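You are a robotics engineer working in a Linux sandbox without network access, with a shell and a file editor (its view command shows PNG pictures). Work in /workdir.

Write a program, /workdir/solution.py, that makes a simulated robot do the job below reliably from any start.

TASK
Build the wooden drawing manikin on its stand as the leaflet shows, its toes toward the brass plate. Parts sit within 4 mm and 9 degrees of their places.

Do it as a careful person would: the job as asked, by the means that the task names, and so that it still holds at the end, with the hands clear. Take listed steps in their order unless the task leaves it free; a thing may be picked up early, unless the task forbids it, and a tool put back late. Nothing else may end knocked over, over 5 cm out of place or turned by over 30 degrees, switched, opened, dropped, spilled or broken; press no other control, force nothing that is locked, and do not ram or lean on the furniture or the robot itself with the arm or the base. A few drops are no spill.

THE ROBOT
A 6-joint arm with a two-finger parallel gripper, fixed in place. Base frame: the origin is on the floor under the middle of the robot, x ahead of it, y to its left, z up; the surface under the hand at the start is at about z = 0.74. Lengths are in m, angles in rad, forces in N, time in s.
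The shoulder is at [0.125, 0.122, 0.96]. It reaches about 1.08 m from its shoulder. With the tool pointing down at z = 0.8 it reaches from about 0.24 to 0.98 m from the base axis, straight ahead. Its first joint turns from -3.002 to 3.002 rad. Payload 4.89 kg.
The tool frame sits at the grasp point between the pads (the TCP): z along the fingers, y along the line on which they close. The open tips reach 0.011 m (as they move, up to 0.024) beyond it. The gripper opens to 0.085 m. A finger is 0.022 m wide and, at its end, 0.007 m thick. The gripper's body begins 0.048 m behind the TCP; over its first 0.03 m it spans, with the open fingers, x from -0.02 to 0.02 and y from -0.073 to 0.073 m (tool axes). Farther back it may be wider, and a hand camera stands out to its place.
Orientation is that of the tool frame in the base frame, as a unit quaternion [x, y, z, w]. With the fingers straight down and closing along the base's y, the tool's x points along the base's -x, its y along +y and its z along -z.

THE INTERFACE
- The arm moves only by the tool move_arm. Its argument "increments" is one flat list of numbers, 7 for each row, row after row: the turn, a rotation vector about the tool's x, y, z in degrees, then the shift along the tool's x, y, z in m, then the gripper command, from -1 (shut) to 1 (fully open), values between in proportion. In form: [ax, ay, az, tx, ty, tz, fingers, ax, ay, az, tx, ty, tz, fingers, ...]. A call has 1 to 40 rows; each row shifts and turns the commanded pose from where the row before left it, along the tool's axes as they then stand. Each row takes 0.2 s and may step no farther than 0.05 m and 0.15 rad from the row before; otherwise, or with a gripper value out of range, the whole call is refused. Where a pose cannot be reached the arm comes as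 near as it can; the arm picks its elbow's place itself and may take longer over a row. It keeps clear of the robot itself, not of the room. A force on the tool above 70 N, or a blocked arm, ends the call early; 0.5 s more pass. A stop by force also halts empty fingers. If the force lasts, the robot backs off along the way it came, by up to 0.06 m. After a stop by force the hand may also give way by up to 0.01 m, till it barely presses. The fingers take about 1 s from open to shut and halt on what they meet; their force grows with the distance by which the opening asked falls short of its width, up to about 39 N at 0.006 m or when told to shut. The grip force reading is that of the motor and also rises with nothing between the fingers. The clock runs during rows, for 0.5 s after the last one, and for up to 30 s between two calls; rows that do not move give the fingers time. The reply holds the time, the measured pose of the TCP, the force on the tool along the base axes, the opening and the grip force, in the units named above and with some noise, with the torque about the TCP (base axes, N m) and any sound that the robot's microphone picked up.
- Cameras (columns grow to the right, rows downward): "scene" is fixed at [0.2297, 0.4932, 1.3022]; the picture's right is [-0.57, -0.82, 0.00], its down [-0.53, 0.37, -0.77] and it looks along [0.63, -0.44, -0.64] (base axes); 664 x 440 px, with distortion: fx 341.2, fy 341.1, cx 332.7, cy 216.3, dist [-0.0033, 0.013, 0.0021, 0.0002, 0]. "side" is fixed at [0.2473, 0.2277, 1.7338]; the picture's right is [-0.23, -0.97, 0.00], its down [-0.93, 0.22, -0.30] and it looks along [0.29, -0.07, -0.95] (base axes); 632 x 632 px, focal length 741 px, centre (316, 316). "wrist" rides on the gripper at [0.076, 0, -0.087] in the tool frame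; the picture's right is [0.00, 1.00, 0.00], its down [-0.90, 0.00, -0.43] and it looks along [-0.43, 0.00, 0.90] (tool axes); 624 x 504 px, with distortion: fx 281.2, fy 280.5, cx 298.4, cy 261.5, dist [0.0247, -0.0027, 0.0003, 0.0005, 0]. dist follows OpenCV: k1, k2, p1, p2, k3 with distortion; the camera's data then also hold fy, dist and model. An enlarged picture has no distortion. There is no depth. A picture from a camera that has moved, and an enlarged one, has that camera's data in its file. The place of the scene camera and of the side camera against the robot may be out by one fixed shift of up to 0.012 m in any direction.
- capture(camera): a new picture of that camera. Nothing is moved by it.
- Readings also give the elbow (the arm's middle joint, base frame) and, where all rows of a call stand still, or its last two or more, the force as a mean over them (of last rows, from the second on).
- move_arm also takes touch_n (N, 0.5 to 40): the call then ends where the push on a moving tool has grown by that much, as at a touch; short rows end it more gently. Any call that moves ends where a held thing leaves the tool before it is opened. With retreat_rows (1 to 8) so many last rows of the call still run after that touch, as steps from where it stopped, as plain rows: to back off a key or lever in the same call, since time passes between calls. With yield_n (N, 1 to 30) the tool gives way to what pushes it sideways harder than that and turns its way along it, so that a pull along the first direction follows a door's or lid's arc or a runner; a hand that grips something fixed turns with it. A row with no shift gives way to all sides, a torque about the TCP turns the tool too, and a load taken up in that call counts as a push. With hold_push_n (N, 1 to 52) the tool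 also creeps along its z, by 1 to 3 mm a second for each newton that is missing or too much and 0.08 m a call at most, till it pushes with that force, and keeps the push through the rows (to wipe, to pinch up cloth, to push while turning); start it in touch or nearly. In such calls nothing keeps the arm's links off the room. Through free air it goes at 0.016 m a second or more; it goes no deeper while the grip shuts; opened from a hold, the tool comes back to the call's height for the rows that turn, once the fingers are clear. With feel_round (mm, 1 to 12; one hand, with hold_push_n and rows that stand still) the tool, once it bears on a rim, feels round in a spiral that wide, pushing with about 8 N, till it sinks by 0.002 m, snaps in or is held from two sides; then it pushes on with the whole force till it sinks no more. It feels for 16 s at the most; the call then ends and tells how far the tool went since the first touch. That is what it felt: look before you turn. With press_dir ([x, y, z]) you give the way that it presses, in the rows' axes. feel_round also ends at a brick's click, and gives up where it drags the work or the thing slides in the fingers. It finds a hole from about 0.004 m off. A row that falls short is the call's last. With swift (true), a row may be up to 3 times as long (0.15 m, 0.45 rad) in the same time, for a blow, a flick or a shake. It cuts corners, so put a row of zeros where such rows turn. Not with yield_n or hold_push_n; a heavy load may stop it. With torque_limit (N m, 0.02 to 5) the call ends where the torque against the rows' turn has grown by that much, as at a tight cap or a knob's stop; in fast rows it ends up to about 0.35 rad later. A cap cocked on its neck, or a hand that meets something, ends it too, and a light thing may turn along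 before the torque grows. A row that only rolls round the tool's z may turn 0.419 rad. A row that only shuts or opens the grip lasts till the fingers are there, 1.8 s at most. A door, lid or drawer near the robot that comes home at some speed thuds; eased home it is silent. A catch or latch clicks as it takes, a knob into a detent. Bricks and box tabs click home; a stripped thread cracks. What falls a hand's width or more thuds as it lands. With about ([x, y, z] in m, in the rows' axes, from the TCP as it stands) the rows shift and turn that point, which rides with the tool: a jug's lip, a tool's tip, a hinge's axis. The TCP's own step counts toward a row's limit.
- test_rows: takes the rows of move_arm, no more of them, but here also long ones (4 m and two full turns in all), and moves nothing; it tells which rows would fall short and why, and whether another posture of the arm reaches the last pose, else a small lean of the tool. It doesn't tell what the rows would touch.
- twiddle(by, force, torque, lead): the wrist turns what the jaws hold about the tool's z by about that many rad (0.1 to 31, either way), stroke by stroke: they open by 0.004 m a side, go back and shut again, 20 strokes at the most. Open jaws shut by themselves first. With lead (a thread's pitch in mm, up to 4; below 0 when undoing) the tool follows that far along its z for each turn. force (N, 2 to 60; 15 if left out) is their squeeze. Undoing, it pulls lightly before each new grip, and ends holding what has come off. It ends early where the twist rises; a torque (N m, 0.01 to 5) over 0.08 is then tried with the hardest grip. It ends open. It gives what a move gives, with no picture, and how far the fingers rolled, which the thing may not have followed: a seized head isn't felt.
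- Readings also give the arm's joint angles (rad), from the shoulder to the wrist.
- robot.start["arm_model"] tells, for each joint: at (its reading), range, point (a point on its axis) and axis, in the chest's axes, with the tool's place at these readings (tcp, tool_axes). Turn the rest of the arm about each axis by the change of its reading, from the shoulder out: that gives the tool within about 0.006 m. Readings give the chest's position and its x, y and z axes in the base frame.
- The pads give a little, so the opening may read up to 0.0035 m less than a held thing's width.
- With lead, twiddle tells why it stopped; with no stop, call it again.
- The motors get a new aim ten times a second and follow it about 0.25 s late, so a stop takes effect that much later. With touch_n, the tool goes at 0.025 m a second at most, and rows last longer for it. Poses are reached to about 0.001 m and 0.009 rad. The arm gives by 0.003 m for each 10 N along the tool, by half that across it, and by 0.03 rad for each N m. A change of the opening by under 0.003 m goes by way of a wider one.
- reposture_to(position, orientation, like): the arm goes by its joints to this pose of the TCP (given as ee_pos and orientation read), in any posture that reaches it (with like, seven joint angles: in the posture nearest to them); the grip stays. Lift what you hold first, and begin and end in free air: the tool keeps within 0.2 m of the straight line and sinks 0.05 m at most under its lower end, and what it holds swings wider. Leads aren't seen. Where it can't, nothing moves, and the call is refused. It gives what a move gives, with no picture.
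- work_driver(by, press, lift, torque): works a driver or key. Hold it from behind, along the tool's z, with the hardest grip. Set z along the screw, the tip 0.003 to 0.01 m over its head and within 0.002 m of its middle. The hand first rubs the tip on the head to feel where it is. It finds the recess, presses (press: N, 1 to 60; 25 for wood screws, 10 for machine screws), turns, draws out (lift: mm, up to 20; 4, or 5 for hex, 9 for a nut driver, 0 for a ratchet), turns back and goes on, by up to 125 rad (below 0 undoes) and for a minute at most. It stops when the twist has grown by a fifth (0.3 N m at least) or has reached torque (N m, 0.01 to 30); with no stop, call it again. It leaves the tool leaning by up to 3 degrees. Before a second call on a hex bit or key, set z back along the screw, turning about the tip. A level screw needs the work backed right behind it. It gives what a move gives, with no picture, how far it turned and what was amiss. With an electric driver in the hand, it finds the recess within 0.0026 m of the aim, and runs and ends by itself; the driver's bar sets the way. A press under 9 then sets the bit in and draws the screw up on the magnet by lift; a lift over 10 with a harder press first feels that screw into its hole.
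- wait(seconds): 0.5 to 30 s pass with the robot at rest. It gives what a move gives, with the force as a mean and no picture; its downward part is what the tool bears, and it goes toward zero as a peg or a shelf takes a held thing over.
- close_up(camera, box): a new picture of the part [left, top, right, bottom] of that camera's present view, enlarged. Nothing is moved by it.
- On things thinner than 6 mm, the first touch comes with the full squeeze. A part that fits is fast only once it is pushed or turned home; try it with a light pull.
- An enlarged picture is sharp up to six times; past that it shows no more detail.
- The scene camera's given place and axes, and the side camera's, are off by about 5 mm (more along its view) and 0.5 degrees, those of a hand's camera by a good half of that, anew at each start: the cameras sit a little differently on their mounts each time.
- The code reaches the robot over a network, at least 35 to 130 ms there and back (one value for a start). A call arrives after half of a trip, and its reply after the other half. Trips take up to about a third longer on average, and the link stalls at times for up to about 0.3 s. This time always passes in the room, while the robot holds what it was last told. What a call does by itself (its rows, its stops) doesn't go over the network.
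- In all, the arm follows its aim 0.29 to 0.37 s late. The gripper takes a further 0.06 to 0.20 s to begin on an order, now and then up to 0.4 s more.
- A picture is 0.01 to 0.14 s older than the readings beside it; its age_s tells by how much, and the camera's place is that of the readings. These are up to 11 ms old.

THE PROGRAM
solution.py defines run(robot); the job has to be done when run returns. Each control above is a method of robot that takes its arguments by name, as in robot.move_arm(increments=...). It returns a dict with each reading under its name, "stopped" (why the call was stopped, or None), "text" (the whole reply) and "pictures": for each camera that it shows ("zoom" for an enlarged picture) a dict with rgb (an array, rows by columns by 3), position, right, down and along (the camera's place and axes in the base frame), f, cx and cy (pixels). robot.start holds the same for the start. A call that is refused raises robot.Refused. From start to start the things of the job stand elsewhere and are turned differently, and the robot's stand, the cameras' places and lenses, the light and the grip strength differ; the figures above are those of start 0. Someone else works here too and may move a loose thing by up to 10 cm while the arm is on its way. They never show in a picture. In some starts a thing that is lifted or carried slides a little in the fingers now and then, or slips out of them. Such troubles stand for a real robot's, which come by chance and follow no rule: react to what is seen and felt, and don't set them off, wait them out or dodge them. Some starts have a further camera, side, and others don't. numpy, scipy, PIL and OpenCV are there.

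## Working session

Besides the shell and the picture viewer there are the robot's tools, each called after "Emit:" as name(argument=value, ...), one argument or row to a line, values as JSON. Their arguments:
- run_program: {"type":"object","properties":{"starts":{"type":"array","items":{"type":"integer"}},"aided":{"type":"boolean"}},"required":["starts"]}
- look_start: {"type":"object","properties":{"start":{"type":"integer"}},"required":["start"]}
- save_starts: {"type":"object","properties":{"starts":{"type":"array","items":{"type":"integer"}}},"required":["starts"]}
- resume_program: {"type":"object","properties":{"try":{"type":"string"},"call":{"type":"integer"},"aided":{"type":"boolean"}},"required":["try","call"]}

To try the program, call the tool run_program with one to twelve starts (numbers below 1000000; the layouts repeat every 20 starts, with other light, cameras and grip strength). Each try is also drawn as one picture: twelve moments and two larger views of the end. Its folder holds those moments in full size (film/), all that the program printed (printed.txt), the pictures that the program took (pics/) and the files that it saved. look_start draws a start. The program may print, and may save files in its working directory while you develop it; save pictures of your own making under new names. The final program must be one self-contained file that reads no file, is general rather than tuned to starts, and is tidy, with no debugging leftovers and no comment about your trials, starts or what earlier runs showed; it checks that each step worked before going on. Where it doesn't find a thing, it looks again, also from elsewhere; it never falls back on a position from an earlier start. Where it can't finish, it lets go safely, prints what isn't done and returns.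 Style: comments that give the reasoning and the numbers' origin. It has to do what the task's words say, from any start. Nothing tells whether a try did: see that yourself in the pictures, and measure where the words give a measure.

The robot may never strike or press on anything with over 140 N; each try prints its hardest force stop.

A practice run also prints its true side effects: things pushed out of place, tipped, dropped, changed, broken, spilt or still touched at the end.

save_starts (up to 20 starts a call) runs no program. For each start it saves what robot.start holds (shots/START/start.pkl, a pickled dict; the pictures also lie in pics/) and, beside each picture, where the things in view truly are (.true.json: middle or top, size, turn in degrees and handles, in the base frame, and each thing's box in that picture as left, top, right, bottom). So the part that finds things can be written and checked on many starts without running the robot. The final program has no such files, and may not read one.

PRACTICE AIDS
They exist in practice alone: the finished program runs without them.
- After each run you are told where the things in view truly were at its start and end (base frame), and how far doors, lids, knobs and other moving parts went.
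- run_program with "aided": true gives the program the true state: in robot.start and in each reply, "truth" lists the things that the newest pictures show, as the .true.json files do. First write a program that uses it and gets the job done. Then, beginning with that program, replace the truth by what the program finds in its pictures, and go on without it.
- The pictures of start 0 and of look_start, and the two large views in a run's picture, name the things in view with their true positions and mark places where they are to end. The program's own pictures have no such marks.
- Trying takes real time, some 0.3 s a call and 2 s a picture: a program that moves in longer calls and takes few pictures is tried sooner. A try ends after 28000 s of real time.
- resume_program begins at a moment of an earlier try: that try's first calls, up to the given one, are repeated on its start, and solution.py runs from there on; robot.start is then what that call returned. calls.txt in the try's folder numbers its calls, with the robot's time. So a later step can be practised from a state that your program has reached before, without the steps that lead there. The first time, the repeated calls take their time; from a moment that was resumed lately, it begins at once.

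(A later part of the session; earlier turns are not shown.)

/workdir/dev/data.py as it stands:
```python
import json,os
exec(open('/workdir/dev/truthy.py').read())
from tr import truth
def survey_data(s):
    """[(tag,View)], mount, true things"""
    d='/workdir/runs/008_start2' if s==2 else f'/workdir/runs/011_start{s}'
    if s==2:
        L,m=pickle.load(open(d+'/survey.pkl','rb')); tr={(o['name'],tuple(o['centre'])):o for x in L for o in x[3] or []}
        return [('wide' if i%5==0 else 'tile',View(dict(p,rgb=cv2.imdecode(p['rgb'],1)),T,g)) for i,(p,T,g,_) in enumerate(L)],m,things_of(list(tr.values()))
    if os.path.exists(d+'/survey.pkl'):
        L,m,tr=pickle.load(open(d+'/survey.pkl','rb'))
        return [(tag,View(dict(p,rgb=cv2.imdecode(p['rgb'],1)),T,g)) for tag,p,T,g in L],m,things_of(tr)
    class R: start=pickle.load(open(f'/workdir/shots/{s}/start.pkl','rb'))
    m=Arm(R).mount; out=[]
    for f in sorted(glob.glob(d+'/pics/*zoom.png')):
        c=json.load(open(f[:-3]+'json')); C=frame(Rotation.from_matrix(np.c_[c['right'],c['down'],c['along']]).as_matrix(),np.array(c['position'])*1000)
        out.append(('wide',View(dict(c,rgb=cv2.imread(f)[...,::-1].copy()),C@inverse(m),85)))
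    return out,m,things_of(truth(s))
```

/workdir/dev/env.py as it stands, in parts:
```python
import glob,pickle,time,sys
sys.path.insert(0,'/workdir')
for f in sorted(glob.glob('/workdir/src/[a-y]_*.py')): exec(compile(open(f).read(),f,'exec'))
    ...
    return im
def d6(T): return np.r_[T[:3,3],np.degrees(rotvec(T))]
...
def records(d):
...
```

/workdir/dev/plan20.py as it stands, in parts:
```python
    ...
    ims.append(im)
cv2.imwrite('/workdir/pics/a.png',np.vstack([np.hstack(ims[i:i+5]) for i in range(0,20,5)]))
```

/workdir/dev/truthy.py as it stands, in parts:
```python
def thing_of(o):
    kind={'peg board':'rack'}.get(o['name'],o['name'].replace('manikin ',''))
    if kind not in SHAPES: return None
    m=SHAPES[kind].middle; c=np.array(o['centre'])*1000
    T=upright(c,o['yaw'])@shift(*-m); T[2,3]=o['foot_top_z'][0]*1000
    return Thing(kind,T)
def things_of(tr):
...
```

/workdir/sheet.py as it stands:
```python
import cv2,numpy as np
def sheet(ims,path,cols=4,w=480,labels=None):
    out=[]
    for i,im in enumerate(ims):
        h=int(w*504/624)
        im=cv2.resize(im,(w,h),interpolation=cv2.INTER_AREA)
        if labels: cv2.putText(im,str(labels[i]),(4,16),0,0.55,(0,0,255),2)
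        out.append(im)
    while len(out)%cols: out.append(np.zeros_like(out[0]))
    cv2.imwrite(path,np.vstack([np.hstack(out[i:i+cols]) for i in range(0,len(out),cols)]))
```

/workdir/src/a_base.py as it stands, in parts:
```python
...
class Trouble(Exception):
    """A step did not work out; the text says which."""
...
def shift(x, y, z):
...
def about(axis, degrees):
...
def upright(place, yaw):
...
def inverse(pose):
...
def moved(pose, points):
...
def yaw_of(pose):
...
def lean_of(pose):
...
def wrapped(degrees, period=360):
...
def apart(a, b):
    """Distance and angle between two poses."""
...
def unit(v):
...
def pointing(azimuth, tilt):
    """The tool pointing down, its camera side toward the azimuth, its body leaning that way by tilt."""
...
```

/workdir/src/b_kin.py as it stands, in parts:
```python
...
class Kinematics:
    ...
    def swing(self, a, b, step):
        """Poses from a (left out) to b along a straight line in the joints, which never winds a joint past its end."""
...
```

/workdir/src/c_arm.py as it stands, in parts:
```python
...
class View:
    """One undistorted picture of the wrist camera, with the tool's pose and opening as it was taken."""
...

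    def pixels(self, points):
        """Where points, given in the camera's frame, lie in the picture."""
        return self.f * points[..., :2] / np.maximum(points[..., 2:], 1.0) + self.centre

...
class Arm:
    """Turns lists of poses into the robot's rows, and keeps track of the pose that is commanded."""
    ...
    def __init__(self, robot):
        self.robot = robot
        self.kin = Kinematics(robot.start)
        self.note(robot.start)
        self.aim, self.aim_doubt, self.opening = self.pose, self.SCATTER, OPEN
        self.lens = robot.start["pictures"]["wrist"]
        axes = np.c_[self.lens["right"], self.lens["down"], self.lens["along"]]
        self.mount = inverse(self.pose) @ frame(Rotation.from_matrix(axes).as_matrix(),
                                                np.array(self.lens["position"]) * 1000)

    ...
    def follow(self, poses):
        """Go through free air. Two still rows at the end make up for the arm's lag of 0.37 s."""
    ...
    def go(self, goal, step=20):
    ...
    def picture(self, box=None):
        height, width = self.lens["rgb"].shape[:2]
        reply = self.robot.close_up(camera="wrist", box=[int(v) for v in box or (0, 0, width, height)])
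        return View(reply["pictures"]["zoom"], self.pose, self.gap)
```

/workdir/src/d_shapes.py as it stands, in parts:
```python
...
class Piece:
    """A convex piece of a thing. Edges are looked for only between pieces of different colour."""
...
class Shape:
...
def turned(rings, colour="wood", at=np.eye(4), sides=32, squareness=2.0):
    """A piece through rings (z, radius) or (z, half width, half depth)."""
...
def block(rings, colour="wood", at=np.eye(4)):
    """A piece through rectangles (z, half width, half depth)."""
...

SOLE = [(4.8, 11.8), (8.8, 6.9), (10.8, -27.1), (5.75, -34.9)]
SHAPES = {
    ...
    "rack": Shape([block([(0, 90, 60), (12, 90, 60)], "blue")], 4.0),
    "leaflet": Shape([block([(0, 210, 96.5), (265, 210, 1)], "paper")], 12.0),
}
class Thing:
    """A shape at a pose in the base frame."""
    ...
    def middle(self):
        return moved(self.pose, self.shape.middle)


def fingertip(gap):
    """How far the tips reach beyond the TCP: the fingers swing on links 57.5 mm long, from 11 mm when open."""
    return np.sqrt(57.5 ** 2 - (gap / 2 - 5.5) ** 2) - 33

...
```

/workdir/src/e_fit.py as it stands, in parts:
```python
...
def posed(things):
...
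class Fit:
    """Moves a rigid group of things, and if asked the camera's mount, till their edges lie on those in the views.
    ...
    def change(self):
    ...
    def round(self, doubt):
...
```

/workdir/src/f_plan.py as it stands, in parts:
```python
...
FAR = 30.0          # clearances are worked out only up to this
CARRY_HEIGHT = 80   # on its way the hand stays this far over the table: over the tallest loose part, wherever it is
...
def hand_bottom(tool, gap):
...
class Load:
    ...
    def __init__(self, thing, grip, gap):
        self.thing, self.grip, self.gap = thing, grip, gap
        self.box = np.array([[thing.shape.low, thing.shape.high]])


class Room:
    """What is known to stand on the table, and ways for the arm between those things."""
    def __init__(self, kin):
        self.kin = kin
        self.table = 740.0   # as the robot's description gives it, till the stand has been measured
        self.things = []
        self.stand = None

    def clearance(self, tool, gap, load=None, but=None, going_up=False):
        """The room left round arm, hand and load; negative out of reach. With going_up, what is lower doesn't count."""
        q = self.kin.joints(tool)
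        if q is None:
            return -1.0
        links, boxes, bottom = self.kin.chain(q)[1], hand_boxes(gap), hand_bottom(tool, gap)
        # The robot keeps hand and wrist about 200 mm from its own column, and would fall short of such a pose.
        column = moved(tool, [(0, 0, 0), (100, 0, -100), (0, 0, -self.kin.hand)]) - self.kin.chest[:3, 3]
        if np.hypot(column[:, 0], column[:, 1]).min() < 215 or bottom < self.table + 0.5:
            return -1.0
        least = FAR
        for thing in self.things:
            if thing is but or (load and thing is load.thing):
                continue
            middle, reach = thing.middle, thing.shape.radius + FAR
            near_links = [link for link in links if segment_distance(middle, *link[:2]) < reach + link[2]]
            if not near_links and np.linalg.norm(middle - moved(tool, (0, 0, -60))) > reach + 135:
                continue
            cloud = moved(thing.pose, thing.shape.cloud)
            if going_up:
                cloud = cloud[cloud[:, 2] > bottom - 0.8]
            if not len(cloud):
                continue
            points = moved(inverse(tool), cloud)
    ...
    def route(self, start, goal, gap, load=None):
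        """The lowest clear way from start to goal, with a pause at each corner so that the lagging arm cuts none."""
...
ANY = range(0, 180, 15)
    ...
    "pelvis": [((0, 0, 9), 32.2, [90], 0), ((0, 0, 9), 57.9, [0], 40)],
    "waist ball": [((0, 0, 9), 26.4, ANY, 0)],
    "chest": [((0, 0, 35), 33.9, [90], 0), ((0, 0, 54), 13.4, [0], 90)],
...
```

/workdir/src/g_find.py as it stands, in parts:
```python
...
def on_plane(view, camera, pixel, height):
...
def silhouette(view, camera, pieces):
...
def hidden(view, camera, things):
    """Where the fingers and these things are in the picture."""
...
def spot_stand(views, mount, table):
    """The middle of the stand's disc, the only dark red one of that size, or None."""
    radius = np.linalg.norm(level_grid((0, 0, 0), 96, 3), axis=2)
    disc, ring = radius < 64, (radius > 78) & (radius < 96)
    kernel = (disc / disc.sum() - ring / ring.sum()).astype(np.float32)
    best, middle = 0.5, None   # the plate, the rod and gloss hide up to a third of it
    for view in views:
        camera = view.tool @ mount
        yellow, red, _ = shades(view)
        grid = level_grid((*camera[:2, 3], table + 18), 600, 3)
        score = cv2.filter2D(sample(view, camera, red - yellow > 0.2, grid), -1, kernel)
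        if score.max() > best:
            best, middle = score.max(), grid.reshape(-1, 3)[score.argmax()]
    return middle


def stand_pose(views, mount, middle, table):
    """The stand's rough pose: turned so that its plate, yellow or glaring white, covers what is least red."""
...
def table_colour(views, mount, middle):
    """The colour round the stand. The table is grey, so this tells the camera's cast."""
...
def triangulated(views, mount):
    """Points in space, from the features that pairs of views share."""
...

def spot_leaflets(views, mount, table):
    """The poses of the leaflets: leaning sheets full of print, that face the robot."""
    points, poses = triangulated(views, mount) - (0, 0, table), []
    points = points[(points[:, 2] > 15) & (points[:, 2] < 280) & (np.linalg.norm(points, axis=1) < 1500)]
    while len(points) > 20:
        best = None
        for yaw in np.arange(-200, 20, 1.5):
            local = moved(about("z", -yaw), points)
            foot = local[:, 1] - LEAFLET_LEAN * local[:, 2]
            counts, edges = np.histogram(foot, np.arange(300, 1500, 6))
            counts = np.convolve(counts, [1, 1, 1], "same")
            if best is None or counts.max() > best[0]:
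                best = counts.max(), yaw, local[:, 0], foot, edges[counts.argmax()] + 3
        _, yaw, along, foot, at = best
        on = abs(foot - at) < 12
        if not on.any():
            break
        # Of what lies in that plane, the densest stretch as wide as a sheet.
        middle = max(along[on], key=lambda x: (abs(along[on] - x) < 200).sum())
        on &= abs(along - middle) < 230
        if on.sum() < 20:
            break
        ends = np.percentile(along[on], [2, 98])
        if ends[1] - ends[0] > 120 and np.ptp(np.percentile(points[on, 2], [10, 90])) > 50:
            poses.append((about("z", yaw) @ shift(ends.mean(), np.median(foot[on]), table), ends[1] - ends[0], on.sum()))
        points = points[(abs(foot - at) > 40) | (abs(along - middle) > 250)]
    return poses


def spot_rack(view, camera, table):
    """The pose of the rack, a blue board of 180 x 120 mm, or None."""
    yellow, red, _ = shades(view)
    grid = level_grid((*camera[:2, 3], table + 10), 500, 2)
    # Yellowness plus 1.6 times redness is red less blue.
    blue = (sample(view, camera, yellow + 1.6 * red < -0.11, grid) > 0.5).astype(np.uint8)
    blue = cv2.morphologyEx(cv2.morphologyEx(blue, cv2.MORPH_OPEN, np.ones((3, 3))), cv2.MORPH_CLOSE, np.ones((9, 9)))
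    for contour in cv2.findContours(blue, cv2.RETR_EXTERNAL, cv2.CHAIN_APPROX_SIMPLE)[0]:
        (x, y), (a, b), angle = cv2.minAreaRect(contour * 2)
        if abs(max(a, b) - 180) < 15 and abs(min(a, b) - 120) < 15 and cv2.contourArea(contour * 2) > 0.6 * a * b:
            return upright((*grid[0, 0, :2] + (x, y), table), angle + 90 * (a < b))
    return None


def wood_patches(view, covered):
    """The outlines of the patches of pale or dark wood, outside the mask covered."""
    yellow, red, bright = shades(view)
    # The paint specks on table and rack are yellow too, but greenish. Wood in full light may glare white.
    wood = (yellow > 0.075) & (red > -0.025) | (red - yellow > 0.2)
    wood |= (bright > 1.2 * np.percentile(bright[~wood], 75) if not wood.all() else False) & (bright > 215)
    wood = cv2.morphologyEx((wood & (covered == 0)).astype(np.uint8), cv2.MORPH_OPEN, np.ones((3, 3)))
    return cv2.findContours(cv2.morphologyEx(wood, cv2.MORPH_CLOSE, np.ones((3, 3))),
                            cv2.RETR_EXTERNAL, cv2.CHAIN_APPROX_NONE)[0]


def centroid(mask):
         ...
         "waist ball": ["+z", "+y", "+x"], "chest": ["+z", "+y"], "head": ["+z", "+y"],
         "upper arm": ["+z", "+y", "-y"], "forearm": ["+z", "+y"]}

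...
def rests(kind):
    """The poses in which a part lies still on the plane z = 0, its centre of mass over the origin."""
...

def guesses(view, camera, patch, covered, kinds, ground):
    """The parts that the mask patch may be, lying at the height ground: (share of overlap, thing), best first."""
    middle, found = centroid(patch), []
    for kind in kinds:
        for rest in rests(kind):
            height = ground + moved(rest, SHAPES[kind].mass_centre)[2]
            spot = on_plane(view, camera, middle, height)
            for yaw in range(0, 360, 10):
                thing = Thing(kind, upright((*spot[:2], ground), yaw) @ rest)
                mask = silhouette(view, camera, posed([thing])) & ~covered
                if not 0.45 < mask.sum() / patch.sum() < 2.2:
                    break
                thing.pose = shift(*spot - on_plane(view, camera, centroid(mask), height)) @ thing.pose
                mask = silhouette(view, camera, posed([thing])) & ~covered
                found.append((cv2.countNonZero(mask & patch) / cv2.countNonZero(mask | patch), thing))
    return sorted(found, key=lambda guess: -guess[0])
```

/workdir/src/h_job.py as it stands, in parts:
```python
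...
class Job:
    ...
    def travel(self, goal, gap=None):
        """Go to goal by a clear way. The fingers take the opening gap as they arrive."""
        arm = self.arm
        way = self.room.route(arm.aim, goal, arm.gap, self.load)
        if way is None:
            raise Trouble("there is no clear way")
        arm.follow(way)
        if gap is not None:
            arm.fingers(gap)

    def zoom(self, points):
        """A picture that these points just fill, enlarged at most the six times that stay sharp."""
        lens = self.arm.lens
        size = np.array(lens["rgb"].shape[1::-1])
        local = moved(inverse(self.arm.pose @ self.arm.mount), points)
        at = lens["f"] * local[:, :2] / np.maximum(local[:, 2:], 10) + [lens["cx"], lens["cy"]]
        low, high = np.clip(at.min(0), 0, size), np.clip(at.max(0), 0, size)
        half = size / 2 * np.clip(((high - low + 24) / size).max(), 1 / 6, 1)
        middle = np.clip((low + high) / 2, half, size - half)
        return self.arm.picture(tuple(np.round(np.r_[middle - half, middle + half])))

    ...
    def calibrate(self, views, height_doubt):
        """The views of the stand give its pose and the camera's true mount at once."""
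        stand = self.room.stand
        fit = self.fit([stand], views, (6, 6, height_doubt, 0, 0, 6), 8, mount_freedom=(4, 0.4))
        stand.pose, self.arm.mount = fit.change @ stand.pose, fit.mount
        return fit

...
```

```bash
cd /workdir; cat > dev/t2.py <<'E'
exec(open('/workdir/dev/env.py').read())
R=records('/workdir/runs/010_start0'); r=R[2]; st=r['things'][0]; m0=r['mount']
allv={id(v):v for q in R.values() for v in q['views']}.values()
for v in allv: v.f0=v.f
for k in (-.01,0,.01):
    for v in allv: v.f=v.f0*(1+k)
    f=Fit([st],r['others'],r['views'],m0,r['pivot'],(6,6,.1,0,0,6),4,(4,.4))
    S=f.change@st.pose; M=f.mount; print(k,S[:3,3],round(yaw_of(S),2),d6(inverse(m0)@M),round(f.match,3),'sideways',np.std((f.state*f.scale)[12:].reshape(-1,3),0),np.mean((f.state*f.scale)[12:].reshape(-1,3),0))
    out=[]
    for i in (5,9,13,17,21,25,29,33):
        q=R[i]; C=S@inverse(q['things'][0].pose); th=[Thing(t.kind,C@t.pose) for t in q['things']]
        g=Fit(th,q['others'],q['views'],M,S,(1,1,.05,0,0,.5),2); T=q['views'][0].tool; A=upright(moved(S,(0,0,0)),yaw_of(T@about('x',180))); out.append(d6(inverse(A)@g.change@A)[:2])
    print('  stand',np.array(out).T)
    out=[]
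    for i in (4,8,12,16,20,24,28,32):
        q=R[i]; g=Fit(q['things'],q['others'],q['views'],M,q['pivot'],q['freedom'],2); out.append(d6(inverse(q['pivot'])@g.change@q['pivot'])[[0,1]])
    print('  load',np.array(out).T)
E
python3 dev/t2.py; grep -v "^\[[0-9]* #[0-9]*\]     \(feel\|follow\|rest\|insert\|go\)" runs/010_start0/log.txt | cut -c1-170 | head -70
```

```text
-0.01 [502.8  169.96 739.89] -88.28 [-0.32 -0.24  4.21  0.28 -0.09 -0.04] 0.801 sideways [0.07 0.15 0.14] [-0.   -0.   -0.06]
  stand [[-1.07 -0.54 -1.28 -1.06 -0.38 -0.85  0.37  0.04]
 [-0.11 -0.06 -0.33 -0.1  -0.43 -0.01  0.9  -0.4 ]]
  load [[-1.62 -2.07 -0.68 -0.78 -1.18 -3.02 -1.37 -1.98]
 [-0.18 -0.17 -0.2  -0.23 -0.06 -0.2  -0.23 -0.11]]
0 [502.79 169.94 739.87] -88.24 [-0.49 -0.35  1.86  0.25 -0.05 -0.07] 0.807 sideways [0.06 0.14 0.11] [-0.   -0.   -0.08]
  stand [[-0.97 -0.22 -0.96 -0.93 -0.22 -0.73  0.21 -0.03]
 [-0.11  0.03 -0.28 -0.04 -0.37  0.05  0.84 -0.38]]
  load [[-1.14 -1.62 -0.33 -0.47 -0.64 -3.   -1.7  -2.07]
 [-0.17 -0.12 -0.14 -0.17 -0.01 -0.18 -0.17  0.02]]
0.01 [502.8  169.96 739.85] -88.26 [-0.28 -0.37 -0.53  0.24 -0.1  -0.03] 0.794 sideways [0.06 0.14 0.1 ] [-0.   -0.   -0.09]
  stand [[-0.84 -0.17 -0.67 -0.59 -0.01 -0.55  0.2  -0.1 ]
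 [-0.22 -0.02 -0.33 -0.14 -0.45 -0.04  0.99 -0.4 ]]
  load [[-0.68 -1.23 -0.04 -0.16 -0.08 -3.   -2.02 -2.38]
 [-0.28 -0.14 -0.22 -0.25 -0.11 -0.25 -0.22  0.19]]
[30 #16] fit1 calibrate stand [-0.18 -0.18  0.15  0.    0.    0.  ] match 0.84 3805 [-0.98 -1.18  1.69  0.05  0.07 -0.16]
[35 #18]     fingers travel touch_table gap 0.0 F [-0.3, -0.1, -0.1] z 0.8443  
[41 #21] table 739.7262046523705 740.1457738159329
[42 #21] fit2 calibrate stand [-0.02 -0.    0.12  0.    0.   -0.  ] match 0.84 3805 [-1.   -1.27  1.94  0.05  0.07 -0.17]
[43 #21] ===== foot cost 29 tilt 30
[47 #23]     fingers travel pick gap 56.2 F [-0.4, 0.8, -0.2] z 0.8439  
[48 #24] fit3 pick foot [ 0.5   0.58 -0.03  0.    0.   -0.15] match 0.82 299
[54 #27]     fingers pick run gap 46.9 F [0.0, 0.5, 0.1] z 0.7664  
[74 #30] fit4 check_load foot [-0.73  0.02 -0.21 -0.07 -0.93  0.55] match 1.00 231
[77 #32] fit5 check_stand stand [-0.05 -0.76 -0.    0.    0.   -0.21] match 0.85 515
[89 #36] insert -> True
[90 #37]     fingers place run gap 55.5 F [-0.6, 0.0, -0.3] z 0.7868  
[93 #39] fit6 place foot [ 0.17  0.1  -0.51  0.44  0.1  -0.67] match 0.98 171
[93 #39] ===== foot cost 29 tilt 30
[97 #41]     fingers travel pick gap 55.5 F [-0.4, -0.4, -0.1] z 0.8444  
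[98 #42] fit7 pick foot [-0.3   0.09 -0.01  0.    0.    0.67] match 0.69 300
[104 #45]     fingers pick run gap 47.1 F [0.4, 0.2, -0.8] z 0.7665  
[126 #49] fit8 check_load foot [-1.21  0.04 -0.14  0.29 -1.24 -0.69] match 0.98 232
[130 #51] fit9 check_stand stand [ 0.24  0.54 -0.01  0.    0.   -0.1 ] match 0.79 590
[173 #67] insert -> True
[174 #68]     fingers place run gap 55.6 F [0.0, -0.2, 0.6] z 0.7865  
[177 #70] fit10 place foot [ 0.18  0.37  0.29 -0.52  0.15 -0.58] match 0.86 192
[184 #70] ===== shin cost 27 tilt 30
[197 #72]     fingers travel pick gap 28.4 F [-0.5, 0.1, 0.0] z 0.8613  
[198 #73] fit11 pick shin [ 0.61 -0.75 -0.    0.    0.   -1.53] match 0.97 191
[204 #76]     fingers pick run gap 19.3 F [-0.2, -0.2, -0.4] z 0.7999  
[214 #79] fit12 check_load shin [-0.04  0.04  0.03  0.35  0.06 -0.23] match 0.88 102
[217 #81] fit13 check_stand stand [-0.07 -0.6  -0.01  0.    0.   -0.14] match 0.84 661
[222 #83] insert -> True
[223 #84]     fingers place run gap 28.3 F [0.4, 0.2, 0.2] z 0.828  
[226 #86] fit14 place shin [ 0.05  0.08 -0.21  0.02 -0.03 -0.3 ] match 0.96 138
[229 #86] ===== shin cost 27 tilt 30
[238 #89]     fingers travel pick gap 28.3 F [0.4, 1.0, 0.4] z 0.8611  
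[240 #90] fit15 pick shin [ 0.22  0.48 -0.    0.    0.   -2.44] match 0.93 191
[246 #93]     fingers pick run gap 19.2 F [0.3, 0.1, -1.0] z 0.8  
[261 #96] fit16 check_load shin [-0.16  0.01  0.06 -0.34 -0.14  0.07] match 0.97 101
[264 #98] fit17 check_stand stand [-0.02  1.33 -0.    0.    0.    0.65] match 0.84 660
[270 #100] insert -> True
[272 #101]     fingers place run gap 28.3 F [-0.2, 0.7, -0.2] z 0.828  
[275 #103] fit18 place shin [ 0.02 -0.03 -0.17 -0.21 -0.2  -0.8 ] match 0.95 128
[279 #103] ===== thigh cost 23 tilt 30
[288 #105]     fingers travel pick gap 33.6 F [0.4, -0.4, -0.2] z 0.8626  
[290 #106] fit19 pick thigh [ 0.07 -0.6  -0.02  0.    0.    1.84] match 0.88 248
[295 #109]     fingers pick run gap 23.9 F [-0.7, -0.4, 0.9] z 0.7926  
[303 #112] fit20 check_load thigh [-0.36  0.16  0.03 -0.03  0.05  0.07] match 0.74 109
[306 #114] fit21 check_stand stand [ 0.1  -0.8   0.    0.    0.   -0.67] match 0.87 780
[312 #116] insert -> True
[313 #117]     fingers place run gap 33.7 F [0.5, 0.2, -0.6] z 0.8787  
[316 #119] fit22 place thigh [-0.05  0.03 -0.18  0.31  0.03 -0.9 ] match 0.94 211
[319 #119] ===== thigh cost 22 tilt 30
[328 #121]     fingers travel pick gap 33.7 F [0.1, 0.7, -0.3] z 0.8628  
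[329 #122] fit23 pick thigh [ 0.05  0.98 -0.02  0.    0.   -0.49] match 0.95 240
[335 #125]     fingers pick run gap 23.3 F [0.1, 0.0, 0.1] z 0.7934  
[349 #128] fit24 check_load thigh [-2.48  0.03  0.41 -0.27  1.1  -0.19] match 0.50 115
[352 #130] fit25 check_stand stand [0.03 0.93 0.02 0.   0.   0.36] match 0.85 799
[384 #144] insert -> True
[385 #145]     fingers place run gap 33.6 F [-0.5, 0.0, 0.9] z 0.8776  
[388 #147] fit26 place thigh [ 0.11 -0.02 -0.22 -0.02 -0.09  0.17] match 0.94 216
[388 #147] ===== pelvis cost 24 tilt 30
[394 #149]     fingers travel pick gap 41.8 F [0.1, -0.4, 0.9] z 0.8449  
[395 #150] fit27 pick pelvis [-0.58  0.12  0.    0.    0.   -0.48] match 1.00 243
[402 #153]     fingers pick run gap 31.8 F [0.3, -0.2, 0.5] z 0.7673  
[418 #156] fit28 check_load pelvis [-1.25  0.02  0.09  0.05 -4.26 -0.12] match 0.95 173
[421 #158] fit29 check_stand stand [ 0.21 -0.54  0.    0.    0.    0.07] match 1.00 100
[443 #160] insert -> True
[446 #161]     fingers place run gap 40.8 F [-0.7, -0.2, 0.5] z 0.9254  
[449 #163] fit30 place pelvis [-0.23 -0.02  0.13  0.17 -0.19 -0.1 ] match 0.98 195
[451 #163] ===== waist ball cost 4 tilt 0
[457 #165]     fingers travel pick gap 35.8 F [-0.1, -1.2, 0.0] z 0.8433  
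[459 #166] fit31 pick waist ball [-0.42  0.1   0.01  0.    0.    0.39] match 0.97 193
```

```bash
cd /workdir; python3 - <<'E'
import re
def sub(path,a,b,n=1):
    s=open(path).read(); assert a in s,(path,a); open(path,'w').write(s.replace(a,b,n))
sub('src/d_shapes.py','''    "leaflet": Shape([block([(0, 210, 96.5), (265, 210, 1)], "paper")], 12.0),''',
'''    "leaflet": Shape([Piece([(x, y, z) for x in (-210, 210) for y, z in ((0, 0), (265 * LEAFLET_LEAN, 265), (195, 0))],
                            "paper")], 12.0),''')
sub('src/d_shapes.py','SOLE = [','LEAFLET_LEAN = np.tan(np.radians(30))   # its origin is the middle of its foot, and it leans back toward +y\nSOLE = [')
sub('src/d_shapes.py','''        return moved(self.pose, self.shape.middle)
''','''        return moved(self.pose, self.shape.middle)

    @property
    def corners(self):
        return moved(self.pose, self.shape.corners)
''')
sub('src/c_arm.py','''        return View(reply["pictures"]["zoom"], self.pose, self.gap)''','''        return View(reply["pictures"]["zoom"], self.pose, self.gap).without(self.cast)''')
sub('src/c_arm.py','''    def pixels(self, points):''','''    def without(self, cast):
        """Take a colour cast out."""
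        self.rgb = np.clip(self.rgb / cast, 0, 255).round().astype(np.uint8)
        return self

    def pixels(self, points):''')
sub('src/c_arm.py','''        self.lens = robot.start["pictures"]["wrist"]''','''        self.lens, self.cast = robot.start["pictures"]["wrist"], np.ones(3)''')
sub('src/f_plan.py','''        self.stand = None
''','''        self.stand = self.rack = self.leaflet = None
''')
sub('src/f_plan.py','''        least = FAR
        for thing in self.things:''','''        least = FAR
        if self.leaflet:
            # The wall may be right behind the leaflet's prop, and need not be quite parallel to it.
            ends = [moved(tool, (60, 0, -110))] + [end for link in links[2:] for end in link[:2]]
            least = min(least, 170 - 45 - moved(inverse(self.leaflet.pose), ends)[:, 1].max())
        for thing in self.things:''')
sub('src/f_plan.py','''        self.thing, self.grip, self.gap = thing, grip, gap
''','''        self.thing, self.grip, self.gap = thing, grip, gap
        self.seen = None   # the grip as the camera last saw it
''')
sub('src/f_plan.py','''"waist ball": [((0, 0, 9), 26.4, ANY, 0)],''','''"waist ball": [((0, 0, 9), 26.4, [90], 0), ((0, 0, 9), 26.4, ANY, 20)],''')
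sub('src/g_find.py','''    disc, ring = radius < 64, (radius > 78) & (radius < 96)
    kernel = (disc / disc.sum() - ring / ring.sum()).astype(np.float32)
    best, middle = 0.5, None   # the plate, the rod and gloss hide up to a third of it
''','''    disc, ring = radius < 69, (radius > 72) & (radius < 90)
    kernel = (disc / disc.sum() - ring / ring.sum()).astype(np.float32)
    found = []
''')
sub('src/g_find.py','''        if score.max() > best:
            best, middle = score.max(), grid.reshape(-1, 3)[score.argmax()]
    return middle
''','''        found.append((score.max(), grid.reshape(-1, 3)[score.argmax()]))
    best, middle = max(found, key=lambda peak: peak[0], default=(0, None))
    if best < 0.45:   # plate, rod, gloss and what is built on it hide up to half of it
        return None
    return np.mean([peak for score, peak in found if score > 0.85 * best and np.linalg.norm(peak - middle) < 30], 0)
''')
s=open('src/g_find.py').read()
i=s.index('def spot_leaflets'); k=s.index('def spot_rack')
s=s[:i]+'''def spot_leaflet(views, mount, stand):
    """The pose of the leaflet behind the stand, a leaning sheet full of print; and how much of its width was seen."""
    points = triangulated(views, mount) - stand
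    points = points[(points[:, 2] > 15) & (points[:, 2] < 280) & (np.linalg.norm(points[:, :2], axis=1) < 700)]
    best = np.zeros(len(points), bool), 0
    # Its front faces the robot's side, and the stand is in front of it.
    for yaw in np.degrees(np.arctan2(stand[1], stand[0])) - 90 + np.arange(-70, 70):
        along, back, up = moved(about("z", -yaw), points).T
        foot = back - LEAFLET_LEAN * up
        for at in range(80, 600, 4):
            on = (abs(foot - at) < 8) & (abs(along) < 550)
            if on.sum() > best[0].sum():
                best = on, yaw
    on, yaw = best
    if on.sum() < 15 or np.ptp(points[on, 2]) < 60:
        return None, 0
    along, back, up = moved(about("z", -yaw), points[on]).T
    middle = max(along, key=lambda x: (abs(along - x) < 200).sum())
    ends = np.percentile(along[abs(along - middle) < 300], [1, 99])
    return upright(stand, yaw) @ shift(ends.mean(), np.median(back - LEAFLET_LEAN * up), 0), ends[1] - ends[0]


'''+s[k:]
s=s.replace('''def wood_patches(view, covered):
    """The outlines of the patches of pale or dark wood, outside the mask covered."""''','''def wood_patches(view, covered, stand):
    """The outlines of the patches of wood outside the mask covered; within the mask stand, of pale wood alone."""''')
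s=s.replace("| (red - yellow > 0.2)\n    wood |=","& (red - yellow < 0.25) | (red - yellow > 0.2) & (stand == 0)\n    wood |=")
s=s.replace('''def guesses(view, camera, patch, covered, kinds, ground):
    """The parts that the mask patch may be, lying at the height ground: (share of overlap, thing), best first."""
    middle, found = centroid(patch), []
    for kind in kinds:
        for rest in rests(kind):
''','''def overlap(view, camera, thing, patch, covered):
    mask = silhouette(view, camera, posed([thing])) & ~covered
    return cv2.countNonZero(mask & patch) / cv2.countNonZero(mask | patch)


def guesses(view, camera, patch, covered, kinds, ground, heading):
    """The parts that the mask patch may be, lying at the height ground and turned from heading, the best first."""
    middle, area, found = centroid(patch), cv2.countNonZero(patch), []
    for kind in kinds:
        for rest in rests(kind):
''')
i=s.index('            for yaw in range(0, 360, 10):')
s=s[:i]+'''            for yaw in range(0, 360, 10):
                thing = Thing(kind, upright((*spot[:2], ground), heading + yaw) @ rest)
                mask = silhouette(view, camera, posed([thing])) & ~covered
                if not 0.45 < cv2.countNonZero(mask) / area < 2.2:
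                    break
                thing.pose = shift(*spot - on_plane(view, camera, centroid(mask), height)) @ thing.pose
                found.append((overlap(view, camera, thing, patch, covered), thing))
    found.sort(key=lambda guess: -guess[0])
    distinct = []
    for share, thing in found:
        if share > max(0.6, found[0][0] - 0.1) and not any(
                other.kind == thing.kind and apart(other.pose, thing.pose)[1] < 25 for other in distinct):
            distinct.append(thing)
    return distinct[:20]
'''
open('src/g_find.py','w').write(s)
E
cat > src/h_look.py <<'E'

# ---------------------------------------------------------------- looking round

SURVEY_HEIGHT = 1130   # of the TCP: the fingertips then pass 100 mm over the leaflet, the tallest thing on the table
KIT = ["foot", "shin", "thigh", "upper arm", "forearm"] * 2 + ["pelvis", "waist ball", "chest", "head"]
CUBE = np.array(list(itertools.product((-1, 1), repeat=3)))


def bearing_of(point):
    return np.degrees(np.arctan2(point[1], point[0]))


class Lookout:
    """Moves the hand's camera about and keeps the room's record of where things are."""

    def __init__(self, robot):
        self.arm = Arm(robot)
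        self.room = Room(self.arm.kin)
        self.load = None
        self.built = []            # the stand and what is on it
        self.missing = list(KIT)   # the kinds of the parts whose place is not known

    @property
    def loose(self):
        return [thing for thing in self.room.things if thing.kind in KIT and thing not in self.built
                and not (self.load and thing is self.load.thing)]

    def forget(self, thing):
        self.room.things.remove(thing)
        self.missing.append(thing.kind)

    # ------------------------------------------------------------ pictures

    def travel(self, goal):
        way = self.room.route(self.arm.aim, goal, self.arm.gap, self.load)
        if way is None:
            raise Trouble("there is no clear way")
        self.arm.follow(way)

    def view_from(self, point, choices, ray=(0, 0, 1)):
        """Go to the first free place of choices (distance, azimuth, tilt) that has point on that ray of the camera."""
        arm = self.arm
        for distance, azimuth, tilt in choices:
            turn = pointing(azimuth, tilt)
            goal = shift(*point - moved(turn @ arm.mount, unit(ray) * distance)) @ turn
            if self.room.clearance(goal, arm.gap, self.load) > 25 \
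                    and hand_bottom(goal, arm.gap) > self.room.table + CARRY_HEIGHT + (70 if self.load else 20):
                way = self.room.route(arm.aim, goal, arm.gap, self.load)
                if way:
                    arm.follow(way)
                    return True
        return False

    def zoom(self, points):
        """A picture that these points just fill, enlarged at most the six times that stay sharp."""
        lens = self.arm.lens
        size = np.array(lens["rgb"].shape[1::-1])
        local = moved(inverse(self.arm.pose @ self.arm.mount), points)
        at = lens["f"] * local[:, :2] / np.maximum(local[:, 2:], 10) + [lens["cx"], lens["cy"]]
        low, high = np.clip(at.min(0), 0, size), np.clip(at.max(0), 0, size)
        half = size / 2 * np.clip(((high - low + 24) / size).max(), 1 / 6, 1)
        middle = np.clip((low + high) / 2, half, size - half)
        return self.arm.picture(tuple(np.round(np.r_[middle - half, middle + half])))

    def tiles(self):
        """The upper three fifths of the picture, which the fingers leave free, in two halves that overlap."""
        height, width = self.arm.lens["rgb"].shape[:2]
        return [self.arm.picture((left * width, 0, (left + 0.6) * width, 0.6 * height)) for left in (0, 0.4)]

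    def fit(self, things, views, freedom, doubt, pivot=None, **more):
        if self.load and self.load.thing not in things:
            self.load.thing.pose = views[0].tool @ self.load.grip
        others = [thing for thing in self.room.things if thing not in things]
        pivot = upright(things[0].pose[:3, 3], 0) if pivot is None else pivot
        return Fit(things, others, views, self.arm.mount, pivot, freedom, doubt, **more)

    def refit(self, thing, view, doubt):
        """Fit a part that lies loose. One on its side may have rolled or may lean on something."""
        tipping = (0.05, 0, 0) if lean_of(thing.pose) < 5 else (0.3, 4, 4)
        return self.fit([thing], [view], (doubt, doubt, *tipping, 6), doubt,
                        upright(moved(thing.pose, thing.shape.mass_centre), 0))

    # ------------------------------------------------------------ the stand and what stands round it

    def sweep(self):
        """Pictures from high up across what lies ahead of the robot; if more are asked for, to the sides too."""
        arm = self.arm
        arm.go(shift(0, 0, SURVEY_HEIGHT - arm.aim[2, 3]) @ arm.aim, 40)
        ahead = [(15, 180, 0), (15, 180, 35), (-17, 180, 35), (-17, 180, 0), (-50, 180, 0), (-50, 180, 35)]
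        aside = [(-45, 130, 15), (-30, 180, -15), (-15, 130, 20), (-15, 230, 20), (0, 180, -15), (15, 230, 15)]
        for stops in (ahead[::1 if bearing_of(arm.aim[:3, 3]) > -17 else -1], aside):
            views = []
            for bearing, azimuth, tilt in stops:
                way = arm.kin.swing(arm.aim, about("z", bearing) @ shift(540, 0, SURVEY_HEIGHT) @ pointing(azimuth, tilt), 45)
                if way:
                    arm.follow(way)
                    views.append(arm.picture())
            yield views

    def find_scene(self):
        """The stand, the leaflet and, if it shows, the rack: roughly, but enough to keep clear of them."""
        arm, room, views = self.arm, self.room, []
        for more in self.sweep():
            views += more
            middle = spot_stand(views, arm.mount, room.table)
            if middle is None:
                continue
            foot = np.r_[middle[:2], room.table]
            leaflet, width = spot_leaflet(views, arm.mount, foot)
            if width < 340:   # its print is 380 mm wide, so a part of it was out of the pictures
                facing = bearing_of(foot if leaflet is None else moved(leaflet, (0, 75, 0)))
                for turn in (-10, 10):
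                    way = arm.kin.swing(arm.aim, about("z", facing + turn) @ shift(540, 0, SURVEY_HEIGHT)
                                        @ pointing(180 - 1.5 * turn, 35), 45)
                    if way and abs(facing + 17) < 50:
                        arm.follow(way)
                        views.append(arm.picture())
                leaflet, width = spot_leaflet(views, arm.mount, foot)
            if leaflet is not None:
                break
        else:
            raise Trouble("the stand and its leaflet are not to be seen")
        arm.cast = table_colour(views, arm.mount, foot)
        views = [view.without(arm.cast) for view in views]
        room.stand, room.leaflet = Thing("stand", stand_pose(views, arm.mount, middle, room.table)), Thing("leaflet", leaflet)
        room.things += [room.stand, room.leaflet]
        self.built = [room.stand]
        self.note_rack(views)

    def note_rack(self, views):
        room = self.room
        poses = [pose for view in views if (pose := spot_rack(view, view.tool @ self.arm.mount, room.table)) is not None]
        if poses:
            if room.rack is None:
                room.rack = Thing("rack", None)
                room.things.append(room.rack)
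            room.rack.pose = min(poses, key=lambda pose: apart(pose, room.stand.pose)[0])

    def view_stand(self):
        """Pictures of the stand from all round: steep and flat in turn, and high and low in the picture."""
        stand, views = self.room.stand, []
        for turn, tilt, row in ((60, 25, 0), (120, -10, 0.15), (180, 45, -0.4), (240, -10, 0), (300, 35, -0.3)):
            choices = [(distance, bearing_of(stand.middle) + turn, lean)
                       for distance in (230, 280, 330, 390, 450) for lean in (tilt, tilt - 15)]
            if self.view_from(moved(stand.pose, (0, 0, 40)), choices, (0, -0.35 if self.load else row, 1)):
                views += [self.zoom(moved(stand.pose, stand.shape.pieces[0].points)), self.arm.picture()]
        return views

    def move_built(self, change):
        for thing in self.built:
            thing.pose = change @ thing.pose

    def calibrate(self):
        """The views of the stand give its pose and the camera's true mount at once."""
        arm, room = self.arm, self.room
        for _ in range(2):
            views = self.view_stand()
            middle = spot_stand(views, arm.mount, room.table)
            if middle is None or len(views) < 6:
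                continue
            room.stand.pose = stand_pose(views, arm.mount, middle, room.table)
            fit = self.fit(self.built, views, (6, 6, 1, 0, 0, 6), 8, mount_freedom=(4, 0.4))
            self.move_built(fit.change)
            if fit.match > 0.6:
                arm.mount, room.table = fit.mount, room.stand.pose[2, 3]
                return
        raise Trouble("the stand does not look as it should")

    def find_stand_again(self):
        """Look for the stand from high up, then measure it from all round."""
        arm, room = self.arm, self.room
        for turn in (180, 130, 230):
            choices = [(distance, bearing_of(room.stand.middle) + turn, 15) for distance in (560, 520, 480)]
            views = [arm.picture()] if self.view_from(room.stand.pose[:3, 3], choices, (0, -0.35, 1)) else []
            for _ in range(2):
                middle = spot_stand(views, arm.mount, room.table)
                if middle is None:
                    break
                self.move_built(stand_pose(views, arm.mount, middle, room.table) @ inverse(room.stand.pose))
                if len(views) == 1:
                    views = self.view_stand()
            else:
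                fit = self.fit(self.built, views, (6, 6, 0.01, 0, 0, 6), 8)
                self.move_built(fit.change)
                if fit.match > 0.55:
                    return
        raise Trouble("the stand is not to be found")

    # ------------------------------------------------------------ loose parts

    def spots(self):
        """Places that cover the strip of table before the leaflet; a scan takes in about 600 x 350 mm."""
        room = self.room
        x = moved(inverse(room.leaflet.pose), room.stand.middle)[0]
        return [moved(room.leaflet.pose, (x + along, -out, 0)) for out, alongs in
                ((220, (-250, 20, 290)), (360, (250, -30, -300)), (80, (-350, -50, 250)), (250, (480, -550)))
                for along in alongs]

    def look_down_on(self, spot, turn=0):
        """From about 450 mm over the spot, with the spot amid the free part of the picture."""
        facing = yaw_of(self.room.leaflet.pose) - 90 + turn
        choices = [(distance, azimuth, tilt) for tilt in (0, 12, 25) for distance in (480, 430)
                   for azimuth in (facing, bearing_of(spot) + 180 + turn)]
        return self.view_from(np.r_[spot[:2], self.room.table], choices, (0, -0.35, 1))

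    def patches(self, view):
        """The patches of wood that nothing known accounts for, as (mask, place, area); and what is accounted for."""
        room, camera = self.room, view.tool @ self.arm.mount
        known = [(piece, pose) for piece, pose in posed(room.things) if piece.colour != "blue"
                 and piece is not room.stand.shape.pieces[0]]
        zoom = view.f / (camera[2, 3] - room.table)
        margin = cv2.getStructuringElement(cv2.MORPH_ELLIPSE, (int(2 * zoom) * 2 + 1,) * 2)
        covered = cv2.dilate(silhouette(view, camera, known) | hidden(view, camera, []), margin)
        stand = cv2.dilate(silhouette(view, camera, posed([room.stand])), margin, iterations=2)
        found = []
        for contour in wood_patches(view, covered, stand):
            if contour.min() > 1 and np.all(contour.max(0) < view.size - 2) and cv2.contourArea(contour) > 40:
                mask = cv2.drawContours(np.zeros_like(covered), [contour], -1, 1, cv2.FILLED) & ~covered
                place = on_plane(view, camera, centroid(mask), room.table + 25)
                x, y, z = moved(inverse(camera), place)
                found.append((mask, place, cv2.countNonZero(mask) * (z / view.f) ** 2 * z / np.linalg.norm((x, y, z))))
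        # From a forearm seen end on, 15 mm across, to the chest seen flat; and not behind the leaflet's foot.
        return [patch for patch in found if 110 < patch[2] < 5000
                and moved(inverse(room.leaflet.pose), patch[1])[1] < 200], covered

    def ground_at(self, place):
        """The height of what a part at this place lies on, and how that is turned."""
        room = self.room
        if room.rack and np.all(abs(moved(inverse(room.rack.pose), place)[:2]) < (90, 60)):
            return room.table + 12, yaw_of(room.rack.pose)
        on_disc = np.linalg.norm((place - moved(room.stand.pose, (0, -6, 0)))[:2]) < 68
        return room.table + 20 * on_disc, 0

    def identify(self, place):
        """Enlarge the patch at this place; if one of the missing parts fits it, put that on record."""
        view = self.zoom(place + CUBE * (55, 55, 25))
        camera = view.tool @ self.arm.mount
        found, covered = self.patches(view)
        found = [patch for patch in found if np.linalg.norm(patch[1] - place) < 20]
        if not found:
            return
        patch, place, _ = max(found, key=lambda patch: patch[2])
        ground, heading = self.ground_at(place)
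        best = 1.4, None   # outline and edges must both agree by about seven tenths
        for thing in guesses(view, camera, patch, covered, set(self.missing), ground, heading):
            fit = self.refit(thing, view, 2.5)
            thing.pose = fit.change @ thing.pose
            # Where two ways fit alike, a part is sooner upright than not.
            score = overlap(view, camera, thing, patch, covered) + fit.match + 0.04 * (lean_of(thing.pose) < 5)
            if score > best[0]:
                best = score, thing
        thing = best[1]
        if thing:
            if ground == self.room.table + 12 and lean_of(thing.pose) < 5:
                thing.pose = upright(thing.pose[:3, 3], heading)   # limbs are packed square to their rack
            self.missing.remove(thing.kind)
            self.room.things.append(thing)

    def scan(self, spot, turn=0):
        """Look down on a spot: strike off the parts that are no longer there, and identify what is new."""
        if not self.look_down_on(spot, turn):
            return
        room, views = self.room, self.tiles()
        self.note_rack(views)
        if room.rack and np.linalg.norm(room.rack.middle - spot) < 100:
            room.rack.pose = self.fit([room.rack], views, (4, 4, 0.01, 0, 0, 3), 5).change @ room.rack.pose
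        for view in views:
            for thing in self.loose:
                if presence(view, view.tool @ self.arm.mount, thing, room.things) < 0.5:
                    self.forget(thing)
        tried = []
        for view in views if room.rack else []:
            for _, place, _ in self.patches(view)[0]:
                if self.missing and np.linalg.norm((place - spot)[:2]) < 330 \
                        and all(np.linalg.norm(place - other) > 15 for other in tried):
                    tried.append(place)
                    self.identify(place)

    def search(self, near=None):
        """Find the missing parts: first near a place, then all over, then all over from other sides."""
        for spot in [] if self.room.rack else self.spots():
            if not self.room.rack:
                self.scan(spot)
        if not self.room.rack:
            raise Trouble("the rack is not to be seen")
        if near is None:
            stops = [(self.room.rack.middle, 0)] + [(spot, 0) for spot in self.spots()[1:]]
        else:
            stops = [(near, 0), (near + (60, 0, 0), 70)] \
                + [(spot, 0) for spot in sorted(self.spots(), key=lambda spot: np.linalg.norm(spot - near))]
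        for spot, turn in stops + [(spot + (40, 40, 0), -60) for spot in self.spots()[:9]]:
            if self.missing:
                self.scan(spot, turn)
        if self.missing:
            raise Trouble("not to be found: " + ", ".join(self.missing))
E
cat >> src/g_find.py <<'E'


def presence(view, camera, thing, things):
    """The share of a part's silhouette that is wood in the picture; 1 where too little of it is in view to tell."""
    at = view.pixels(moved(inverse(camera), thing.corners))
    if at.min() < 0 or np.any(at.max(0) >= view.size):
        return 1.0
    mask = silhouette(view, camera, posed([thing]))
    free = mask & ~hidden(view, camera, [other for other in things if other is not thing and other.kind != "rack"])
    if cv2.countNonZero(free) < 0.6 * cv2.countNonZero(mask):
        return 1.0
    wood = cv2.drawContours(np.zeros_like(mask), wood_patches(view, 0 * mask, 0 * mask), -1, 1, cv2.FILLED)
    return cv2.countNonZero(free & wood) / cv2.countNonZero(free)
E
mv src/h_job.py dev/old_job.py
cat > dev/t3.py <<'E'
exec(open('/workdir/dev/env.py').read()); exec(open('/workdir/dev/data.py').read())
ims=[]
for s in (1,4,7,10,13,18,2):
    V,m,th=survey_data(s); W=[v for t,v in V if t=='wide']; t0=time.time()
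    st=[t for t in th if t.kind=='stand'][0]
    c=spot_stand(W,m,740); P=stand_pose(W,m,c,740); col=table_colour(W,m,np.r_[c[:2],740])
    lf=[t for t in th if t.kind=='leaflet']; p,w=spot_leaflet(W,m,np.r_[c[:2],740])
    print(s,'stand err',d6(inverse(st.pose)@P)[[0,1,5]],'leaflet',round(w),[d6(inverse(l.pose)@p)[[0,1,5]] for l in lf if p is not None],round(time.time()-t0,1))
    if s not in (1,4,7): continue
    for _,v in V: v.without(col)
    class R: start=pickle.load(open(f'/workdir/shots/{s}/start.pkl','rb'))
    j=Lookout(R); j.room.stand=st; j.room.leaflet=lf[0]; j.room.rack=[t for t in th if t.kind=='rack'][0]; j.built=[st]
    for tag,v in V:
        if tag=='wide': continue
        j.room.things=[st,lf[0],j.room.rack]; found,cov=j.patches(v); im=v.rgb[...,::-1].copy(); im[cov>0]//=2
        for mask,place,area in found:
            cv2.drawContours(im,cv2.findContours(mask,0,1)[0],-1,(0,0,255),2)
            if tag=='zoom':
                j.missing=list(KIT); j.zoom=lambda p:v; n=len(j.room.things); t0=time.time(); j.identify(place)
                true=min(th,key=lambda t:np.linalg.norm(t.middle-place))
                if len(j.room.things)>n:
                    t=j.room.things.pop(); print('   ',true.kind,'->',t.kind,np.round(t.middle-true.middle,1),round(wrapped(yaw_of(t.pose)-yaw_of(true.pose))),round(lean_of(t.pose)),round(time.time()-t0,1))
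                else: print('   ',true.kind,'NONE',round(area))
        if tag=='tile': ims.append(im)
sheet(ims,'/workdir/pics/a.png',6,300)
E
sed -i 's/    return Thing(kind,T)/    if kind=="leaflet": T=upright((*c[:2],740),o["yaw"])@shift(0,-97,0)\n    return Thing(kind,T)/' dev/truthy.py; python3 dev/t3.py
```

```text
1 stand err [ 1.91 -3.29 -4.  ] leaflet 136 [array([-123.46,   -1.87,    4.28])] 2.4
    foot -> foot [-2.6  0.  -0. ] 0 0 2.8
    shin -> shin [-1.8  0.3 -0. ] 0 0 1.9
    thigh -> thigh [-1.4 -0.1 -0. ] 0 0 2.6
    thigh -> thigh [-2.1  0.6 -0. ] 0 0 2.4
    forearm -> forearm [-1.6  0.1 -0. ] 0 0 1.0
    forearm -> forearm [-1.4 -0.1 -0. ] 0 0 0.8
    shin -> shin [-2.1  0.6 -0. ] 0 0 2.0
    pelvis -> pelvis [-2.1  0.8 -0. ] 0 0 1.6
    chest -> chest [-1.4  0.9 -0. ] 0 0 0.7
    waist ball -> waist ball [-1.  0.  0.] -179 0 2.7
    upper arm -> upper arm [-1.6  0.1  0. ] 0 0 1.5
    upper arm -> upper arm [-1.  -0.4  0. ] 0 0 2.1
4 stand err [-5.21  0.03  0.  ] leaflet 380 [array([ -3.85, -25.89,   0.45])] 2.7
    foot -> foot [-3.7  0.9 -1.8] 139 160 1.8
    shin -> shin [-5.8 -0.6  0. ] 0 0 2.2
    thigh -> thigh [-5.9 -2.6  0. ] 0 0 2.6
    thigh -> thigh [-6.  -3.5  0. ] 0 0 2.3
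    forearm -> forearm [-8.1 -1.1  0. ] 0 0 1.0
    forearm -> forearm [-8.1 -2.   0. ] 0 0 0.9
    foot NONE 379
    foot -> foot [-8.4 -0.2  0. ] 1 0 1.8
    waist ball -> waist ball [-1.4 -0.6  0. ] 2 0 2.4
    head -> head [-2.9  1.9  0. ] 67 0 1.8
    upper arm -> upper arm [-3.6 -0.1 -0. ] 0 0 1.9
    upper arm -> upper arm [-7.4  1.1  0. ] 1 0 1.5
7 stand err [-1.43  1.77 -2.  ] leaflet 338 [array([-34.11,   6.31,  -1.9 ])] 2.7
    foot -> foot [ 0.9 -0.4 -0. ] 0 0 2.2
    foot -> foot [ 3.9 -0.9 -0. ] 0 0 1.9
    shin -> shin [ 2.2 -0.8 -0. ] 0 0 1.8
    thigh -> waist ball [  4.   -5.9 -22.1] 32 66 2.7
    thigh -> thigh [ 2.1  0.3 -0. ] 0 0 2.8
    forearm -> forearm [ 2.6 -1.6 -0. ] 0 0 0.7
    forearm -> forearm [ 2.5 -0.6 -0. ] 0 0 0.7
    shin -> shin [ 3.5 -0.4 -0. ] 0 0 1.9
    pelvis -> pelvis [ 3.8 -1.6 -0. ] -180 0 1.7
    waist ball -> waist ball [ 3.9 -1.3 -0. ] 179 0 2.5
    upper arm -> upper arm [ 3.7  0.1 -0. ] 0 0 1.5
    chest -> chest [ 2.6  1.1 -0. ] 0 0 0.6
    head -> head [ 1.7 -0.3 -0. ] 36 0 2.6
10 stand err [-3.64  2.47  2.  ] leaflet 257 [] 2.2
13 stand err [ 2.31  2.32 -1.  ] leaflet 150 [] 2.2
18 stand err [-0.23 -1.81 -0.  ] leaflet 246 [] 1.9
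2 stand err [ 1.69 -3.42  1.  ] leaflet 0 [] 2.0
```

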